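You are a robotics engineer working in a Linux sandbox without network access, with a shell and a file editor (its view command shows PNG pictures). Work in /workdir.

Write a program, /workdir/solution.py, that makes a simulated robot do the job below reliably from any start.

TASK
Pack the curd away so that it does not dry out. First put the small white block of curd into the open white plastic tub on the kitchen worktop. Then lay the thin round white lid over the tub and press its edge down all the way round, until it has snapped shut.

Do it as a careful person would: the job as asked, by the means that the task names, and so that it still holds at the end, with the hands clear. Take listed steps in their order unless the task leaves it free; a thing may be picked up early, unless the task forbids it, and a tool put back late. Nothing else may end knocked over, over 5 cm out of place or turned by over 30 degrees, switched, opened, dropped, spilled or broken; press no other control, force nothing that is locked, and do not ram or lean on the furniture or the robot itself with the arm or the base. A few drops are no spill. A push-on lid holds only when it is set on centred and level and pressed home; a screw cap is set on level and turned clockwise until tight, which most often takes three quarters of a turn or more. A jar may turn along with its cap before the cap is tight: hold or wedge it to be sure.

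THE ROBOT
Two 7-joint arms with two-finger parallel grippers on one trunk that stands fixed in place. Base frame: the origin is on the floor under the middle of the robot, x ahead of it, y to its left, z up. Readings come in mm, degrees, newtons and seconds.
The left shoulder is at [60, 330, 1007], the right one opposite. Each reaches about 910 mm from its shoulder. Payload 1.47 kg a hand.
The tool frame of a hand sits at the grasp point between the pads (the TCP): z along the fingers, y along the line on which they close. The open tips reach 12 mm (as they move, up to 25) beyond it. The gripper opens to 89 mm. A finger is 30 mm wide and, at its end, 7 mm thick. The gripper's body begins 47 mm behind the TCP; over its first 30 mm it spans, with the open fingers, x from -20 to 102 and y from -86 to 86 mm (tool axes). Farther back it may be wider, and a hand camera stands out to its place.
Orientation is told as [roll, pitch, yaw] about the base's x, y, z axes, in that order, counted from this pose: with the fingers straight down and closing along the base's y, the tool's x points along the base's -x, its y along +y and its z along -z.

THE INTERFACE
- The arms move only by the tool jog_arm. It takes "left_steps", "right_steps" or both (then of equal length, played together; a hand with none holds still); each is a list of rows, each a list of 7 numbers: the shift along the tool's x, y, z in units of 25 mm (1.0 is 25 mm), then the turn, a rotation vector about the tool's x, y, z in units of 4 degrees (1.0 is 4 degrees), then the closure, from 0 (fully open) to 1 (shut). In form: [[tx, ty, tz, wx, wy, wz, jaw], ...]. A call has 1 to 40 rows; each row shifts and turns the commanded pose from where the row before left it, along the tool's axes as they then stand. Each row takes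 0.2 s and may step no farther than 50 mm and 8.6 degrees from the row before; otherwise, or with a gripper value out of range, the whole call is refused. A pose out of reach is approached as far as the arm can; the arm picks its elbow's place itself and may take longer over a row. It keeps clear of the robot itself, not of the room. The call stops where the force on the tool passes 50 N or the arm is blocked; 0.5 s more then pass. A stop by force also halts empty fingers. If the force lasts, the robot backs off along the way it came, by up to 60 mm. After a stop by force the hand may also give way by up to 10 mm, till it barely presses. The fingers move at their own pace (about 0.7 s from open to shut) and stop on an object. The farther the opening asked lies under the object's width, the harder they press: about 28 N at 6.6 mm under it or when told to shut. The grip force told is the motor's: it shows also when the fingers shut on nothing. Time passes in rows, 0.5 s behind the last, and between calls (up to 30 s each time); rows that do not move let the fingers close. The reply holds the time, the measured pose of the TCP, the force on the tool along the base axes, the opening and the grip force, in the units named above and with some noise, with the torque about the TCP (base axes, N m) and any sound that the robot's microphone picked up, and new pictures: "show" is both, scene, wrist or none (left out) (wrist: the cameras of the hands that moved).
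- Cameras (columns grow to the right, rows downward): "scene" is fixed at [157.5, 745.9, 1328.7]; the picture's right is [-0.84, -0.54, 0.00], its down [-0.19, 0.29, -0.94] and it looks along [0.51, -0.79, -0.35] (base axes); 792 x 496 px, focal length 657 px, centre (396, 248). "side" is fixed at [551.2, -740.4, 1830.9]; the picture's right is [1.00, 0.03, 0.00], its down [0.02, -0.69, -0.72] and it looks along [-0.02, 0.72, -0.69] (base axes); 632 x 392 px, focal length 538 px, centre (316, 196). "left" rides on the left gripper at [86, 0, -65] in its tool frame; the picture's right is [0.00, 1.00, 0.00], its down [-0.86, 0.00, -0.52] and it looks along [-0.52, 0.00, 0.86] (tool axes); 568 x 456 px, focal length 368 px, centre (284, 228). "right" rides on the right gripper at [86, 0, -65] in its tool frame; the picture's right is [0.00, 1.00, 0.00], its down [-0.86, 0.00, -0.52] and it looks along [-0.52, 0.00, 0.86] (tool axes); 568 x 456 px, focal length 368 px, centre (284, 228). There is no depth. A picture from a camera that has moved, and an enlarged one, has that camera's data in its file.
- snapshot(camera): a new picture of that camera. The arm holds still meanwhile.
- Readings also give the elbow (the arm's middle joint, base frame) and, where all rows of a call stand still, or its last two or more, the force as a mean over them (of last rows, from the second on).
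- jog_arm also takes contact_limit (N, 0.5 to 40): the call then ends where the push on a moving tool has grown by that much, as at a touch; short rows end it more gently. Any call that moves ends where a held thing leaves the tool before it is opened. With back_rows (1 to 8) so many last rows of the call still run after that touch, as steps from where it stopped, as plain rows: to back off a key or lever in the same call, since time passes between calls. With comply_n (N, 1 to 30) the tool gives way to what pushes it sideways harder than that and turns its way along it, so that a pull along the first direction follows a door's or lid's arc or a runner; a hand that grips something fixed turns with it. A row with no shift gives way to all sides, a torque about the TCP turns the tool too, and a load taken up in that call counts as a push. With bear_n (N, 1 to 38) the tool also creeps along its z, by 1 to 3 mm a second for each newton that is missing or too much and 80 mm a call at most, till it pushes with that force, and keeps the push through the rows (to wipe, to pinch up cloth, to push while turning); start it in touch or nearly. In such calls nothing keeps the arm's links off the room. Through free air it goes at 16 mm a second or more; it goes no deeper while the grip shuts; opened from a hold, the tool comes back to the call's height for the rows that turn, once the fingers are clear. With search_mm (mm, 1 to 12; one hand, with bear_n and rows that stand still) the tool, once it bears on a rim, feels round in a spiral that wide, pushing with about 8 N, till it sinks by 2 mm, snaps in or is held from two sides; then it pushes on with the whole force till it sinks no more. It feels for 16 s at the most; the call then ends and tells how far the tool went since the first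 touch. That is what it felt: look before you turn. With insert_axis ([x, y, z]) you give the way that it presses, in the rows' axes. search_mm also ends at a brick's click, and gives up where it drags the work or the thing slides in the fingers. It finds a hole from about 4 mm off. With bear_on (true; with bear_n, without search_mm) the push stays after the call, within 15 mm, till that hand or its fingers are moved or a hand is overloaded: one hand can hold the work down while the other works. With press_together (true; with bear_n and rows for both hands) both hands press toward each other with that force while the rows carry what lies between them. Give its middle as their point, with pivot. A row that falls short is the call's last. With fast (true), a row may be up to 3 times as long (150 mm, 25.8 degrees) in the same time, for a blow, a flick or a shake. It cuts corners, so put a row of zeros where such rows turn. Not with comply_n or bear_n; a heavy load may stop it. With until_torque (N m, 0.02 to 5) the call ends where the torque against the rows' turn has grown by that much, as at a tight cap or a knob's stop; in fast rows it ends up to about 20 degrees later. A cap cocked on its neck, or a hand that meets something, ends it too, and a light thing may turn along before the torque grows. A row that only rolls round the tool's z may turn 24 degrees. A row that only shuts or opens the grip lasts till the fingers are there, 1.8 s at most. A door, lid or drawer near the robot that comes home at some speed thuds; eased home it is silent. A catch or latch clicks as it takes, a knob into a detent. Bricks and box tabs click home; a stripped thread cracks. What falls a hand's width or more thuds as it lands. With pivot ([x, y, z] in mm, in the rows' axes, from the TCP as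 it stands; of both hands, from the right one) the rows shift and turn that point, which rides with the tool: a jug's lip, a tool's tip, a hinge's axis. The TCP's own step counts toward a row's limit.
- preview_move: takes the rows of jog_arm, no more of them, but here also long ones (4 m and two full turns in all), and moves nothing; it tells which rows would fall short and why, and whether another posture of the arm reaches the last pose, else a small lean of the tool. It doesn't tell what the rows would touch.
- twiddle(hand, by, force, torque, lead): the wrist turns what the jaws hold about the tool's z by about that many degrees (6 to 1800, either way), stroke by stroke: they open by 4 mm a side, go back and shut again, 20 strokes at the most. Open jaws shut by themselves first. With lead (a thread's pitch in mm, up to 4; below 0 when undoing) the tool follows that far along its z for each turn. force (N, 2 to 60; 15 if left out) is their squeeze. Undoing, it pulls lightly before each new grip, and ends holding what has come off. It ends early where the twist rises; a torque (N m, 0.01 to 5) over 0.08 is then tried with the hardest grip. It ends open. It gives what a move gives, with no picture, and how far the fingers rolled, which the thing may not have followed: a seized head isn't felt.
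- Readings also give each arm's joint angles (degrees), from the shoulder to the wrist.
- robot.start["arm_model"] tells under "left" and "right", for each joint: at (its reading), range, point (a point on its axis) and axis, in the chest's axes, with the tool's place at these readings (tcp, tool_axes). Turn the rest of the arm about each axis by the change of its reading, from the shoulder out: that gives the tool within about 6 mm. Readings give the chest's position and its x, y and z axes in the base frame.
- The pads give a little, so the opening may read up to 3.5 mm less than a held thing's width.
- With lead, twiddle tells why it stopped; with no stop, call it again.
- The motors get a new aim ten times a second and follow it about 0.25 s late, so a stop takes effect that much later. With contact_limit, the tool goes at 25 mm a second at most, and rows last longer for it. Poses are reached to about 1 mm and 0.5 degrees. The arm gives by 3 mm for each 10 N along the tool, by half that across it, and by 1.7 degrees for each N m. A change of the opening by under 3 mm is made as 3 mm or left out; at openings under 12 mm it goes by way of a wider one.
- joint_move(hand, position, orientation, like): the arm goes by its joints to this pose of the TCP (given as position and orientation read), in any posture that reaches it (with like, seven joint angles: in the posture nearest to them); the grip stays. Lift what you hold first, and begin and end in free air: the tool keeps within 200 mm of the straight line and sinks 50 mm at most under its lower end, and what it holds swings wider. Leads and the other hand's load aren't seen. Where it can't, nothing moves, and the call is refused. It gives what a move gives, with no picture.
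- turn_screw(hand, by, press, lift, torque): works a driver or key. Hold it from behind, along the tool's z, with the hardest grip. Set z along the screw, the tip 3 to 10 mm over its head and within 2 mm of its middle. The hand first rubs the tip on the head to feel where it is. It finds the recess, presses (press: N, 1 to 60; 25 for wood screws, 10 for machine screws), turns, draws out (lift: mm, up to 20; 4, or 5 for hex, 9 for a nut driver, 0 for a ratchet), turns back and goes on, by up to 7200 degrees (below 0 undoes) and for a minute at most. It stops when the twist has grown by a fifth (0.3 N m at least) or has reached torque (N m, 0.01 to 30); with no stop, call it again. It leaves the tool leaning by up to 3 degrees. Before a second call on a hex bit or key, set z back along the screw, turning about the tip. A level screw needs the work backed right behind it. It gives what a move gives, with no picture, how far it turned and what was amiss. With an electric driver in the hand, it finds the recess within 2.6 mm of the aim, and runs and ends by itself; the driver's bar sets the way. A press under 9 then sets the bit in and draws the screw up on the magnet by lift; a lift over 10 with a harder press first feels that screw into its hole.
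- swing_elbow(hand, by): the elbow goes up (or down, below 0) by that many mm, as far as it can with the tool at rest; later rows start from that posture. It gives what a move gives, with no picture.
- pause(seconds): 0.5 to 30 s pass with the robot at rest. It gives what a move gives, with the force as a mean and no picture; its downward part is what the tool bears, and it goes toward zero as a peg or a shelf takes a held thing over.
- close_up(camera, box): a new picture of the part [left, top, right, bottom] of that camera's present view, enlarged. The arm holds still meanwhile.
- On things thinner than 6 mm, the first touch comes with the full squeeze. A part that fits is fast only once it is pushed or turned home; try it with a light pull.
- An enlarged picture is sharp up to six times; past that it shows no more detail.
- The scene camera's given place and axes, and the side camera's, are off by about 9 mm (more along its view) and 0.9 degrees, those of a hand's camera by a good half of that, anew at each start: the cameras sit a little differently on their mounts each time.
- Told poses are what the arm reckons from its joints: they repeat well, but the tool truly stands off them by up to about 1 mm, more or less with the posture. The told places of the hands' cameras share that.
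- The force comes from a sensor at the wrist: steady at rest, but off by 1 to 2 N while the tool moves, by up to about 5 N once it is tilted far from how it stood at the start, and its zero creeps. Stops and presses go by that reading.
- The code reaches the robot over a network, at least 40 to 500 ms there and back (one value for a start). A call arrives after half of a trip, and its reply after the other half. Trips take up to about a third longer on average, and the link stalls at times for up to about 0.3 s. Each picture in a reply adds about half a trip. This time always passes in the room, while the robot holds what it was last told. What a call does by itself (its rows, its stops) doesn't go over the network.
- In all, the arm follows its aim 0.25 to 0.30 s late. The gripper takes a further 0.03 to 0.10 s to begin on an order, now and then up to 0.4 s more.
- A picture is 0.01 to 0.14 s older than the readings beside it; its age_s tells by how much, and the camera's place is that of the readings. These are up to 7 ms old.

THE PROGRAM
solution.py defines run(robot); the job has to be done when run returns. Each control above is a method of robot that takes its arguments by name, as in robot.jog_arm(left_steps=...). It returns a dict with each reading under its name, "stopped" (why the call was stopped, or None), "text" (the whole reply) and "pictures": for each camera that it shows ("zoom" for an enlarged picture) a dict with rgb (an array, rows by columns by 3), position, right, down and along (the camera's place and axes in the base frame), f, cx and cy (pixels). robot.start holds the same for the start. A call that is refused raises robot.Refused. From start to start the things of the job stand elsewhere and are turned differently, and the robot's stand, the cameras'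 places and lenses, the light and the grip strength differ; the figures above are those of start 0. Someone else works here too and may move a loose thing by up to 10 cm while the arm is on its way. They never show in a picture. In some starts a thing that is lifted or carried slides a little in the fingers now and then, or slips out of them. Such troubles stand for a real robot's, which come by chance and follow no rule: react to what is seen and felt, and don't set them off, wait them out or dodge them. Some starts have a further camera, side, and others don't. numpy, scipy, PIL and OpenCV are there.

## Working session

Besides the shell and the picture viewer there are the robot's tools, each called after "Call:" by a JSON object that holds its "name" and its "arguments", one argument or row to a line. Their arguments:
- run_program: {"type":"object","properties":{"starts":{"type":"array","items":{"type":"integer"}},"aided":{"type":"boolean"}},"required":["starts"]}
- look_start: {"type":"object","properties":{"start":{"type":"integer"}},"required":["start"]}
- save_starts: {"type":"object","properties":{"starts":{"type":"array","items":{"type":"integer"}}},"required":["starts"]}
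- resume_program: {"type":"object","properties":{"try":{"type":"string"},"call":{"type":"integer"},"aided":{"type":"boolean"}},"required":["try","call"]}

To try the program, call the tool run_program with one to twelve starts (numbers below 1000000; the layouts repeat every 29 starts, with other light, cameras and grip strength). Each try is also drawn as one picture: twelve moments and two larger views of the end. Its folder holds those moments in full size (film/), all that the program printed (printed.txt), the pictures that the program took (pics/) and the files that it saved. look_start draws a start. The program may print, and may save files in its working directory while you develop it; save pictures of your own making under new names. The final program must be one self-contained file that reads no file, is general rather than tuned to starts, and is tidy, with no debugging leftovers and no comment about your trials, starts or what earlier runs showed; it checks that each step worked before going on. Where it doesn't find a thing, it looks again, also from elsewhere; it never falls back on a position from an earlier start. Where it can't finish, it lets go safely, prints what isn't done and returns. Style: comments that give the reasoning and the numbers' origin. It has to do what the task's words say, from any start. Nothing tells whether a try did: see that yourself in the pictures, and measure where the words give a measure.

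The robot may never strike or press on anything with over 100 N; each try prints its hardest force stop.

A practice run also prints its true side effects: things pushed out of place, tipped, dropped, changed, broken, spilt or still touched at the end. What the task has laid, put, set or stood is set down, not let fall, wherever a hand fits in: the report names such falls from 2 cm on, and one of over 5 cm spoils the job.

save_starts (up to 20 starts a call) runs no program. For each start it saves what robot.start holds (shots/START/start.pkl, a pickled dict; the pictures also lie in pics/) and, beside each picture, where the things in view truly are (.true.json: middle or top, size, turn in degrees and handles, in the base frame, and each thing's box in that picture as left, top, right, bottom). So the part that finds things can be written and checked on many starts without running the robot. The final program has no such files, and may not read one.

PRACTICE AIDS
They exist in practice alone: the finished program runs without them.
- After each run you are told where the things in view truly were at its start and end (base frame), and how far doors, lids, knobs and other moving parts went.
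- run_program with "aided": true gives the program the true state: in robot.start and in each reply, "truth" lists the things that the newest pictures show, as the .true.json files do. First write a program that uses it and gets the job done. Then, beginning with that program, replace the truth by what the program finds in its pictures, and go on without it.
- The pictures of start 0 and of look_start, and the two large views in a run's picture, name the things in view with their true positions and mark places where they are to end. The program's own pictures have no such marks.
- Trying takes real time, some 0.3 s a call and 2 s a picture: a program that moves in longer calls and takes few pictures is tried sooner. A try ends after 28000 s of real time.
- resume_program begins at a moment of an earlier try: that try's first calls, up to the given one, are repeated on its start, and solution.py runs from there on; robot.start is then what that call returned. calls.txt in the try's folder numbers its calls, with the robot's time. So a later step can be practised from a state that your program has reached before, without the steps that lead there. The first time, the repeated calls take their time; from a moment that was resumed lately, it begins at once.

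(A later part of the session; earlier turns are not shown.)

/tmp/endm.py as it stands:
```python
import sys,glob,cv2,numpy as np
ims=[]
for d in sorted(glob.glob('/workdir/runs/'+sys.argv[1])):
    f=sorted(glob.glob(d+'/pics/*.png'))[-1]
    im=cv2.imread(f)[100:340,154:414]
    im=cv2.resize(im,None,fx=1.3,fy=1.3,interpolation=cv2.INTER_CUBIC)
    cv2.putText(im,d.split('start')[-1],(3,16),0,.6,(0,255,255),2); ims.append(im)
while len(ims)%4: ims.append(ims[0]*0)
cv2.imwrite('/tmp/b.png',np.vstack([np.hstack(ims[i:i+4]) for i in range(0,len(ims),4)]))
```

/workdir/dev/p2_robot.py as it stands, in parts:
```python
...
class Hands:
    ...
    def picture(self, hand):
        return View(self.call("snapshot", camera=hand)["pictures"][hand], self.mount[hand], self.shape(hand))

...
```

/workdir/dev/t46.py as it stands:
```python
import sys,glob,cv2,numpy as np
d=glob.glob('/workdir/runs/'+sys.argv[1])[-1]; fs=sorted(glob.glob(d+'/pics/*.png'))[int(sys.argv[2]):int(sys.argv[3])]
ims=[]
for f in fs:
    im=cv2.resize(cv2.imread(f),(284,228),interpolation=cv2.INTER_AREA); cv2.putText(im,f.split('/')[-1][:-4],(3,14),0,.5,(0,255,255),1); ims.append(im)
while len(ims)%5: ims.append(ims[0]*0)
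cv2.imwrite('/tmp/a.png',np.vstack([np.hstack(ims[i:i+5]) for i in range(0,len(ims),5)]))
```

View /tmp/b.png

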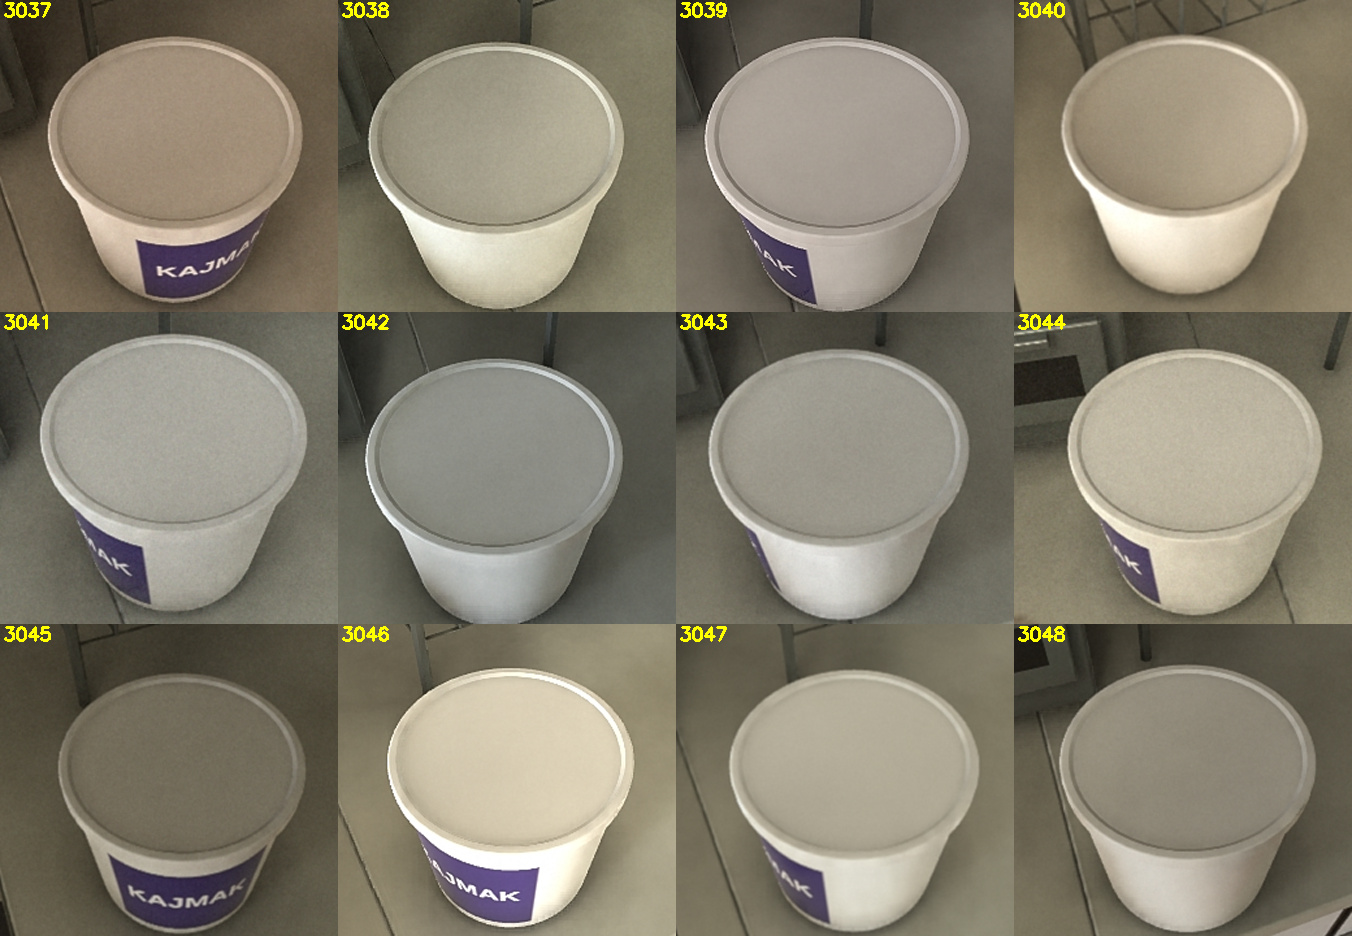

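View /tmp/c.png

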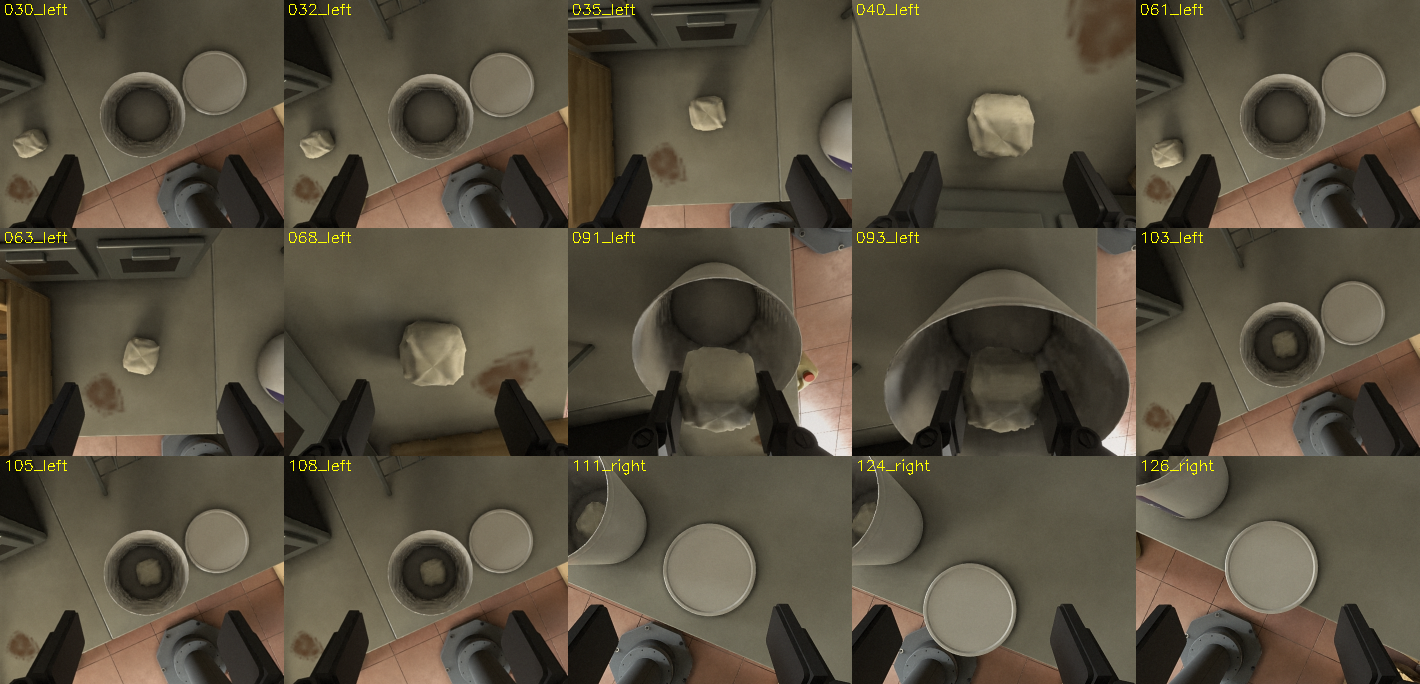

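View /tmp/a.png

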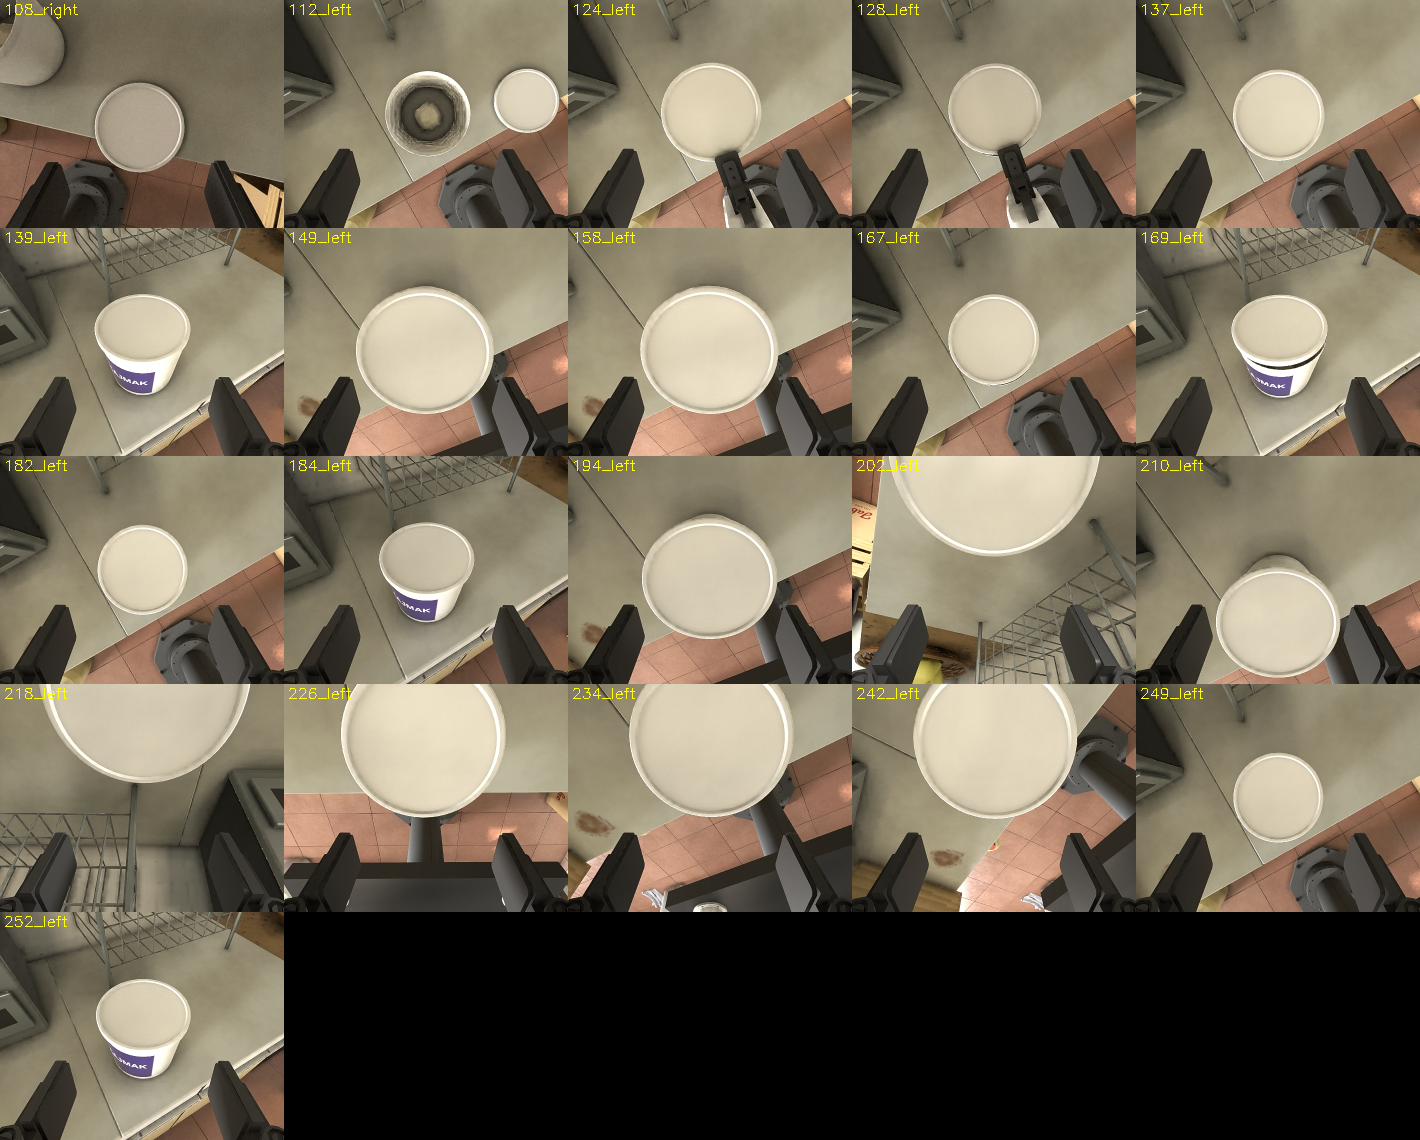

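Call:
{"name": "run_program", "arguments": {
  "starts": [3049,3050,3051,3052,3053,3054,3055,3056,3057,3058,3059,3060]
}}

```text
start 3049: the program ran to its end; ended at 459 s after 260 calls; force stops 0; side effects: none; picture: runs/085_start3049/film.png
truly, at the start (base frame, mm): curd block middle [648.0, 327.0, 850.0], turned 108.0 degrees; cream tub middle [605.0, 157.0, 891.0], turned -31.0 degrees; cream tub cap middle [630.0, -100.0, 835.0], turned 180.0 degrees; honey jar lid middle [610.0, 648.0, 936.0], turned -120.0 degrees
truly, at the end (base frame, mm): curd block middle [618.0, 158.0, 854.0], turned 72.0 degrees; cream tub middle [605.0, 153.0, 891.0], turned -31.0 degrees; cream tub cap middle [605.0, 153.0, 951.0], turned -174.0 degrees; honey jar lid middle [610.0, 648.0, 936.0], turned -120.0 degrees
truly, parts that move: far kitchen drawer slides from 0 (shut) to 343 (open) mm: 0 at the start, 0 to 0 on the way, 0 at the end; stereo tuning knob turns from 0 (shut) to 270 (open) degrees: 0 at the start, 0 to 0 on the way, 0 at the end; stereo volume knob turns from 0 (shut) to 240 (open) degrees: 0 at the start, 0 to 0 on the way, 0 at the end; far cassette flap turns from 0 (shut) to 38 (open) degrees: -0 at the start, -0 to -0 on the way, -0 at the end; stereo power knob turns from 0 (shut) to 70 (open) degrees: 0 at the start, 0 to 0 on the way, 0 at the end; near cassette flap turns from 0 (shut) to 38 (open) degrees: -0 at the start, -0 to -0 on the way, -0 at the end; middle kitchen drawer slides from 0 (shut) to 343 (open) mm: 0 at the start, 0 to 0 on the way, 0 at the end; near kitchen drawer slides from 0 (shut) to 343 (open) mm: 0 at the start, 0 to 0 on the way, 0 at the end
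Trying again: the curd is no longer where it was.
The curd is in the tub; the lid has snapped shut and is pressed down all the way round.

start 3050: the program ran to its end; ended at 361 s after 188 calls; force stops 0; side effects: none; picture: runs/085_start3050/film.png
truly, at the start (base frame, mm): curd block middle [820.0, 85.0, 850.0], turned -23.0 degrees; cream tub middle [575.0, 26.0, 891.0], turned 180.0 degrees
truly, at the end (base frame, mm): curd block middle [590.0, 40.0, 854.0], turned -28.0 degrees; cream tub middle [573.0, 23.0, 891.0], turned 178.0 degrees; cream tub cap middle [573.0, 23.0, 951.0], turned 180.0 degrees
truly, parts that move: stereo tuning knob turns from 0 (shut) to 270 (open) degrees: 0 at the start, 0 to 0 on the way, 0 at the end; far kitchen drawer slides from 0 (shut) to 343 (open) mm: 0 at the start, 0 to 0 on the way, 0 at the end; stereo volume knob turns from 0 (shut) to 240 (open) degrees: 0 at the start, 0 to 0 on the way, 0 at the end; stereo power knob turns from 0 (shut) to 70 (open) degrees: 0 at the start, 0 to 0 on the way, 0 at the end; far cassette flap turns from 0 (shut) to 38 (open) degrees: -0 at the start, -0 to -0 on the way, -0 at the end; near cassette flap turns from 0 (shut) to 38 (open) degrees: -0 at the start, -0 to -0 on the way, -0 at the end; middle kitchen drawer slides from 0 (shut) to 343 (open) mm: 0 at the start, 0 to 0 on the way, 0 at the end
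The curd is in the tub; the lid has snapped shut and is pressed down all the way round.

start 3051: the program ran to its end; ended at 502 s after 237 calls; force stops 0; side effects: none; picture: runs/085_start3051/film.png
truly, at the start (base frame, mm): curd block middle [701.0, 295.0, 850.0], turned 91.0 degrees; cream tub middle [686.0, 129.0, 891.0], turned 82.0 degrees
truly, at the end (base frame, mm): curd block middle [706.0, 157.0, 854.0], turned 70.0 degrees; cheese tub top [688.0, 137.0, 834.0], turned 82.0 degrees; cream tub middle [688.0, 137.0, 891.0], turned 82.0 degrees
truly, parts that move: far kitchen drawer slides from 0 (shut) to 343 (open) mm: 0 at the start, 0 to 0 on the way, 0 at the end; stereo tuning knob turns from 0 (shut) to 270 (open) degrees: 0 at the start, 0 to 0 on the way, 0 at the end; stereo volume knob turns from 0 (shut) to 240 (open) degrees: 0 at the start, 0 to 0 on the way, 0 at the end; far cassette flap turns from 0 (shut) to 38 (open) degrees: -0 at the start, -0 to -0 on the way, -0 at the end; stereo power knob turns from 0 (shut) to 70 (open) degrees: 0 at the start, 0 to 0 on the way, 0 at the end; near cassette flap turns from 0 (shut) to 38 (open) degrees: -0 at the start, -0 to -0 on the way, -0 at the end; middle kitchen drawer slides from 0 (shut) to 343 (open) mm: 0 at the start, 0 to 0 on the way, 0 at the end
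Trying again: the lid does not snap.
Trying again: the lid does not snap.
The curd is in the tub; the lid has snapped shut and is pressed down all the way round.

start 3052: the program ran to its end; ended at 338 s after 166 calls; force stops 0; side effects: none; picture: runs/085_start3052/film.png
truly, at the start (base frame, mm): curd block middle [662.0, 349.0, 850.0], turned -4.0 degrees; cream tub middle [612.0, 57.0, 891.0], turned 46.0 degrees
truly, at the end (base frame, mm): curd block middle [618.0, 52.0, 854.0], turned -4.0 degrees; cream tub middle [616.0, 53.0, 891.0], turned 45.0 degrees; cream tub cap middle [616.0, 53.0, 951.0], turned 179.0 degrees
truly, parts that move: far kitchen drawer slides from 0 (shut) to 343 (open) mm: 0 at the start, 0 to 0 on the way, 0 at the end; stereo tuning knob turns from 0 (shut) to 270 (open) degrees: 0 at the start, 0 to 0 on the way, 0 at the end; stereo volume knob turns from 0 (shut) to 240 (open) degrees: 0 at the start, 0 to 0 on the way, 0 at the end; far cassette flap turns from 0 (shut) to 38 (open) degrees: -0 at the start, -0 to -0 on the way, -0 at the end; stereo power knob turns from 0 (shut) to 70 (open) degrees: 0 at the start, 0 to 0 on the way, 0 at the end; near cassette flap turns from 0 (shut) to 38 (open) degrees: -0 at the start, -0 to -0 on the way, -0 at the end; middle kitchen drawer slides from 0 (shut) to 343 (open) mm: 0 at the start, 0 to 0 on the way, 0 at the end
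The curd is in the tub; the lid has snapped shut and is pressed down all the way round.

start 3053: the program ran to its end; ended at 485 s after 285 calls; force stops 0; side effects: none; picture: runs/085_start3053/film.png
truly, at the start (base frame, mm): curd block middle [677.0, 315.0, 850.0], turned 38.0 degrees; cheese tub top [661.0, 103.0, 834.0], turned -2.0 degrees; cream tub middle [661.0, 103.0, 891.0], turned -2.0 degrees; honey jar lid middle [610.0, 521.0, 936.0], turned -120.0 degrees
truly, at the end (base frame, mm): curd block middle [665.0, 92.0, 854.0], turned 109.0 degrees; cream tub middle [662.0, 102.0, 891.0], turned -2.0 degrees; honey jar lid middle [610.0, 521.0, 936.0], turned -120.0 degrees
truly, parts that move: far kitchen drawer slides from 0 (shut) to 343 (open) mm: 0 at the start, 0 to 0 on the way, 0 at the end; stereo tuning knob turns from 0 (shut) to 270 (open) degrees: 0 at the start, 0 to 0 on the way, 0 at the end; stereo volume knob turns from 0 (shut) to 240 (open) degrees: 0 at the start, 0 to 0 on the way, 0 at the end; far cassette flap turns from 0 (shut) to 38 (open) degrees: -0 at the start, -0 to -0 on the way, -0 at the end; stereo power knob turns from 0 (shut) to 70 (open) degrees: 0 at the start, 0 to 0 on the way, 0 at the end; near cassette flap turns from 0 (shut) to 38 (open) degrees: -0 at the start, -0 to -0 on the way, -0 at the end; middle kitchen drawer slides from 0 (shut) to 343 (open) mm: 0 at the start, 0 to 0 on the way, 0 at the end; near kitchen drawer slides from 0 (shut) to 343 (open) mm: 0 at the start, 0 to 0 on the way, 0 at the end
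Trying again: the curd is no longer where it was.
Trying again: what the left hand held slipped out.
Trying again: what the left hand held slipped out.
Trying again: what the left hand held slipped out.
The curd is in the tub; the lid has snapped shut and is pressed down all the way round.

start 3054: the program ran to its end; ended at 385 s after 205 calls; force stops 0; side effects: none; picture: runs/085_start3054/film.png
truly, at the start (base frame, mm): curd block middle [791.0, 43.0, 850.0], turned -168.0 degrees; cream tub middle [603.0, 77.0, 891.0], turned 9.0 degrees; cream tub cap middle [630.0, -150.0, 835.0], turned 180.0 degrees; stereo tuning knob middle [777.0, 137.0, 1020.0], turned to 0.0 degrees (shut 0.0, open 270.0)
truly, at the end (base frame, mm): curd block middle [604.0, 80.0, 854.0], turned 170.0 degrees; cream tub middle [621.0, 84.0, 891.0], turned -15.0 degrees; cream tub cap middle [621.0, 84.0, 952.0], turned -171.0 degrees; stereo tuning knob middle [777.0, 137.0, 1020.0], turned to 0.0 degrees (shut 0.0, open 270.0)
truly, parts that move: stereo tuning knob turns from 0 (shut) to 270 (open) degrees: 0 at the start, 0 to 0 on the way, 0 at the end; far kitchen drawer slides from 0 (shut) to 343 (open) mm: 0 at the start, 0 to 0 on the way, 0 at the end; stereo volume knob turns from 0 (shut) to 240 (open) degrees: 0 at the start, 0 to 0 on the way, 0 at the end; stereo power knob turns from 0 (shut) to 70 (open) degrees: 0 at the start, 0 to 0 on the way, 0 at the end; far cassette flap turns from 0 (shut) to 38 (open) degrees: -0 at the start, -0 to -0 on the way, -0 at the end; near cassette flap turns from 0 (shut) to 38 (open) degrees: -0 at the start, -0 to -0 on the way, -0 at the end; middle kitchen drawer slides from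 0 (shut) to 343 (open) mm: 0 at the start, 0 to 0 on the way, 0 at the end
Trying again: the curd is no longer where it was.
The curd is in the tub; the lid has snapped shut and is pressed down all the way round.

start 3055: the program ran to its end; ended at 441 s after 214 calls; force stops 0; side effects: none; picture: runs/085_start3055/film.png
truly, at the start (base frame, mm): curd block middle [734.0, 174.0, 850.0], turned -174.0 degrees; cream tub middle [747.0, -57.0, 891.0], turned 102.0 degrees; honey jar lid middle [660.0, 391.0, 936.0], turned -120.0 degrees; low crate middle [685.0, 481.0, 915.0], turned -90.0 degrees; honey jar middle [660.0, 391.0, 883.0], turned -120.0 degrees
truly, at the end (base frame, mm): curd block middle [767.0, -72.0, 854.0], turned 160.0 degrees; cream tub middle [744.0, -58.0, 891.0], turned 99.0 degrees; honey jar lid middle [660.0, 391.0, 936.0], turned -120.0 degrees; low crate middle [685.0, 481.0, 915.0], turned -90.0 degrees; honey jar middle [660.0, 391.0, 883.0], turned -120.0 degrees
truly, parts that move: stereo tuning knob turns from 0 (shut) to 270 (open) degrees: 0 at the start, 0 to 0 on the way, 0 at the end; far cassette flap turns from 0 (shut) to 38 (open) degrees: -0 at the start, -0 to -0 on the way, -0 at the end; stereo volume knob turns from 0 (shut) to 240 (open) degrees: 0 at the start, 0 to 0 on the way, 0 at the end; stereo power knob turns from 0 (shut) to 70 (open) degrees: 0 at the start, 0 to 0 on the way, 0 at the end; near cassette flap turns from 0 (shut) to 38 (open) degrees: -0 at the start, -0 to -0 on the way, -0 at the end; far kitchen drawer slides from 0 (shut) to 343 (open) mm: 0 at the start, 0 to 0 on the way, 0 at the end; middle kitchen drawer slides from 0 (shut) to 343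 (open) mm: 0 at the start, 0 to 0 on the way, 0 at the end; near kitchen drawer slides from 0 (shut) to 343 (open) mm: 0 at the start, 0 to 0 on the way, 0 at the end
The curd is in the tub; the lid has snapped shut and is pressed down all the way round.

start 3056: the program ran to its end; ended at 395 s after 229 calls; force stops 0; side effects: none; picture: runs/085_start3056/film.png
truly, at the start (base frame, mm): curd block middle [654.0, 239.0, 850.0], turned 59.0 degrees; cream tub middle [602.0, 22.0, 891.0], turned -109.0 degrees
truly, at the end (base frame, mm): curd block middle [594.0, 6.0, 854.0], turned 75.0 degrees; cream tub middle [602.0, 21.0, 891.0], turned -106.0 degrees; cream tub cap middle [602.0, 21.0, 951.0], turned -178.0 degrees
truly, parts that move: stereo tuning knob turns from 0 (shut) to 270 (open) degrees: 0 at the start, 0 to 0 on the way, 0 at the end; far kitchen drawer slides from 0 (shut) to 343 (open) mm: 0 at the start, 0 to 0 on the way, 0 at the end; stereo volume knob turns from 0 (shut) to 240 (open) degrees: 0 at the start, 0 to 0 on the way, 0 at the end; stereo power knob turns from 0 (shut) to 70 (open) degrees: 0 at the start, 0 to 0 on the way, 0 at the end; far cassette flap turns from 0 (shut) to 38 (open) degrees: -0 at the start, -0 to -0 on the way, -0 at the end; near cassette flap turns from 0 (shut) to 38 (open) degrees: -0 at the start, -0 to -0 on the way, -0 at the end; middle kitchen drawer slides from 0 (shut) to 343 (open) mm: 0 at the start, 0 to 0 on the way, 0 at the end; near kitchen drawer slides from 0 (shut) to 343 (open) mm: 0 at the start, 0 to 0 on the way, 0 at the end
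Trying again: the curd is no longer where it was.
The curd is in the tub; the lid has snapped shut and is pressed down all the way round.

start 3057: the program ran to its end; ended at 313 s after 164 calls; force stops 0; side effects: none; picture: runs/085_start3057/film.png
truly, at the start (base frame, mm): curd block middle [585.0, 365.0, 850.0], turned 127.0 degrees; cheese tub top [670.0, 122.0, 834.0], turned 115.0 degrees; cream tub middle [670.0, 122.0, 891.0], turned 115.0 degrees
truly, at the end (base frame, mm): curd block middle [662.0, 117.0, 854.0], turned 130.0 degrees; cheese tub top [674.0, 120.0, 834.0], turned 115.0 degrees; cream tub middle [674.0, 120.0, 891.0], turned 115.0 degrees; cream tub cap middle [674.0, 120.0, 951.0], turned 178.0 degrees
truly, parts that move: far kitchen drawer slides from 0 (shut) to 343 (open) mm: 0 at the start, 0 to 0 on the way, 0 at the end; stereo tuning knob turns from 0 (shut) to 270 (open) degrees: 0 at the start, 0 to 0 on the way, 0 at the end; stereo volume knob turns from 0 (shut) to 240 (open) degrees: 0 at the start, 0 to 0 on the way, 0 at the end; far cassette flap turns from 0 (shut) to 38 (open) degrees: -0 at the start, -0 to -0 on the way, -0 at the end; stereo power knob turns from 0 (shut) to 70 (open) degrees: 0 at the start, 0 to 0 on the way, 0 at the end; near cassette flap turns from 0 (shut) to 38 (open) degrees: -0 at the start, -0 to -0 on the way, -0 at the end; middle kitchen drawer slides from 0 (shut) to 343 (open) mm: 0 at the start, 0 to 0 on the way, 0 at the end
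The curd is in the tub; the lid has snapped shut and is pressed down all the way round.

start 3058: the program ran to its end; ended at 507 s after 221 calls; force stops 0; side effects: none; picture: runs/085_start3058/film.png
truly, at the start (base frame, mm): curd block middle [557.0, 356.0, 850.0], turned 105.0 degrees; cream tub middle [656.0, 111.0, 891.0], turned 64.0 degrees; cream tub cap middle [630.0, -200.0, 835.0], turned 180.0 degrees
truly, at the end (base frame, mm): curd block middle [658.0, 106.0, 854.0], turned 105.0 degrees; cream tub middle [662.0, 111.0, 891.0], turned 64.0 degrees; cream tub cap middle [662.0, 111.0, 951.0], turned -178.0 degrees
truly, parts that move: far kitchen drawer slides from 0 (shut) to 343 (open) mm: 0 at the start, 0 to 0 on the way, 0 at the end; stereo tuning knob turns from 0 (shut) to 270 (open) degrees: 0 at the start, 0 to 0 on the way, 0 at the end; stereo volume knob turns from 0 (shut) to 240 (open) degrees: 0 at the start, 0 to 0 on the way, 0 at the end; far cassette flap turns from 0 (shut) to 38 (open) degrees: -0 at the start, -0 to -0 on the way, -0 at the end; stereo power knob turns from 0 (shut) to 70 (open) degrees: 0 at the start, 0 to 0 on the way, 0 at the end; near cassette flap turns from 0 (shut) to 38 (open) degrees: -0 at the start, -0 to -0 on the way, -0 at the end; middle kitchen drawer slides from 0 (shut) to 343 (open) mm: 0 at the start, 0 to 0 on the way, 0 at the end
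The curd is in the tub; the lid has snapped shut and is pressed down all the way round.

start 3059: the program ran to its end; ended at 345 s after 184 calls; force stops 0; side effects: none; picture: runs/085_start3059/film.png
truly, at the start (base frame, mm): curd block middle [628.0, 113.0, 850.0], turned -68.0 degrees; cheese tub top [626.0, -28.0, 834.0], turned -176.0 degrees; cream tub middle [626.0, -28.0, 891.0], turned -176.0 degrees; stereo tuning knob middle [777.0, 74.0, 1020.0], turned to 0.0 degrees (shut 0.0, open 270.0); stereo volume knob middle [777.0, 169.0, 1020.0], turned to 0.0 degrees (shut 0.0, open 240.0)
truly, at the end (base frame, mm): curd block middle [603.0, -42.0, 854.0], turned -84.0 degrees; cheese tub top [627.0, -30.0, 834.0], turned -175.0 degrees; cream tub middle [627.0, -30.0, 891.0], turned -175.0 degrees; cream tub cap middle [627.0, -30.0, 951.0], turned -178.0 degrees; stereo tuning knob middle [777.0, 74.0, 1020.0], turned to 0.0 degrees (shut 0.0, open 270.0); stereo volume knob middle [777.0, 169.0, 1020.0], turned to 0.0 degrees (shut 0.0, open 240.0)
truly, parts that move: stereo tuning knob turns from 0 (shut) to 270 (open) degrees: 0 at the start, 0 to 0 on the way, 0 at the end; stereo volume knob turns from 0 (shut) to 240 (open) degrees: 0 at the start, 0 to 0 on the way, 0 at the end; far cassette flap turns from 0 (shut) to 38 (open) degrees: -0 at the start, -0 to -0 on the way, -0 at the end; far kitchen drawer slides from 0 (shut) to 343 (open) mm: 0 at the start, 0 to 0 on the way, 0 at the end; stereo power knob turns from 0 (shut) to 70 (open) degrees: 0 at the start, 0 to 0 on the way, 0 at the end; near cassette flap turns from 0 (shut) to 38 (open) degrees: -0 at the start, -0 to -0 on the way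, -0 at the end; middle kitchen drawer slides from 0 (shut) to 343 (open) mm: 0 at the start, 0 to 0 on the way, 0 at the end; near kitchen drawer slides from 0 (shut) to 343 (open) mm: 0 at the start, 0 to 0 on the way, 0 at the end
Trying again: the curd is no longer where it was.
The curd is in the tub; the lid has snapped shut and is pressed down all the way round.

start 3060: the program ran to its end; ended at 532 s after 263 calls; force stops 0; side effects: none; picture: runs/085_start3060/film.png
truly, at the start (base frame, mm): curd block middle [791.0, 89.0, 850.0], turned -37.0 degrees; cream tub middle [633.0, 80.0, 891.0], turned -30.0 degrees
truly, at the end (base frame, mm): curd block middle [634.0, 93.0, 854.0], turned -59.0 degrees; cream tub middle [626.0, 75.0, 891.0], turned -37.0 degrees; cream tub cap middle [626.0, 75.0, 951.0], turned -169.0 degrees
truly, parts that move: far kitchen drawer slides from 0 (shut) to 343 (open) mm: 0 at the start, 0 to 0 on the way, 0 at the end; stereo tuning knob turns from 0 (shut) to 270 (open) degrees: 0 at the start, 0 to 0 on the way, 0 at the end; stereo volume knob turns from 0 (shut) to 240 (open) degrees: 0 at the start, 0 to 0 on the way, 0 at the end; far cassette flap turns from 0 (shut) to 38 (open) degrees: -0 at the start, -0 to -0 on the way, -0 at the end; stereo power knob turns from 0 (shut) to 70 (open) degrees: 0 at the start, 0 to 0 on the way, 0 at the end; near cassette flap turns from 0 (shut) to 38 (open) degrees: -0 at the start, -0 to -0 on the way, -0 at the end; middle kitchen drawer slides from 0 (shut) to 343 (open) mm: 0 at the start, 0 to 0 on the way, 0 at the end
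Trying again: what the left hand held slipped out.
Trying again: no free way for the right arm.
The curd is in the tub; the lid has snapped shut and is pressed down all the way round.
```

```bash
cd /workdir/runs; python3 /tmp/endm.py '085_*'; python3 ../dev/t46.py 085_start3053 14 44; cp /tmp/a.png /tmp/c.png; python3 ../dev/t46.py 085_start3060 15 50; cp /tmp/a.png /tmp/d.png; python3 ../dev/t46.py 085_start3051 26 51; for s in 3051 3053 3054 3060; do echo $s; awk '{print $4}' 085_start$s/calls.txt | tr '\n' ' ' | sed 's/joint_move/J/g; s/jog_arm/j/g; s/snapshot/S/g; s/pause/p/g'; echo; done; cat 08[345]_*/printed.txt | sort | uniq -c; grep -l "no longer" 08[345]_*/printed.txt | wc -l; grep -l "slipped" 08[345]_*/printed.txt
```

```text
3051
J S J S J J S J S J S J S J S J S J S J S J J S J S J S J S J S S J S j J J j S j j j p p p j j j j S j S j j j j j J j S J S J S J J S j J j p j j j J j S J S J J S j J j j j j j j j S j j S j j j j J J S J S j J j p j j j J J S j p j j j p j J S j p j j j p j J S J S j J j p j j j J S j p j j j J S j p j j j p j J S J S j J j p j j j J S j p j j j p j J S j p j j j p j J S j p j j j J J S j p j j j J J S j p j j j J S j p j j j J S j p j j j J S j p j j j J S J S J J 
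3053
J S J S J J S J S J S J S J J S J S J S J S J S J S J S j J J j S j J J j S J S J S j J j S j j j p p p j j p p p p j J j S J S j J j S j j j p p p j j p p p j j p p p p J j S J S j J j S j j j p p p j j p p p p j J j S J S j J j S j j j p p p j j p p p j j j j S j S j j j j j J j S J S J S J J S j J j p j j j J j S J S j J j p j j j J j S J J S j J j j j j j j j S j j S j j j j J J S J S j J j p j j J j p j j J j p j j J j p j j J j p j j j J j p j j j j j j J S J S J S j p j j j J J S j p j j j J S j p j j j J S j p j j j J S j p j j j J S j p j j j J S J S J J 
3054
J S J S J J S J S J S J S J J S J S J S J S J S S J S j J J j S j J j S J S J S j J j j j j J j S J S J S J j S j j j p p p j j p p p j j j j S j S j j j j j J j S S S j J j j j j J j S J S S S J J S j J j p j j j J j S J S J J S j J j j j j j j j S j j S j j j j J J S J S J j p j j j j j j J S J S j J j p j j j J S j p j j j J S j p j j j J S j p j j j J S j p j j j J S j p j j j J S j p j j j J S J S J J 
3060
J S J S J J S J S J S J S J J S J S J S J S J S S J S j J J J j S j j j p p p j j p p p j j p p p p j J j S J S J S J J J S J S J J J J j S j j j p p p j j p p p j j p p p j p j j j j S j S p p p j j j j j J J S J S J S J J j S j J j p j j j J j S J S j J j p j j j J j S J J S j J j j j j j j j S j j S j j j j J J S J S j J j p j j J j p j j J j p j j J j p j j J j p j j j J j p j j j j j j J S J S j J j p j j j J S j p j j j J S j p j j j J S j p j j j J S j p j j j J S j p j j j J S j p j j j J S j p j j j J S J S J J 
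     36 The curd is in the tub; the lid has snapped shut and is pressed down all the way round.
      1 Trying again: no free way for the right arm.
     15 Trying again: the curd is no longer where it was.
      3 Trying again: the lid does not snap.
      1 Trying again: the tub is no longer where it was.
      1 Trying again: the tub stands where the lid cannot be brought.
      6 Trying again: what the left hand held slipped out.
15
083_start3031/printed.txt
084_start3045/printed.txt
085_start3053/printed.txt
085_start3060/printed.txt
```

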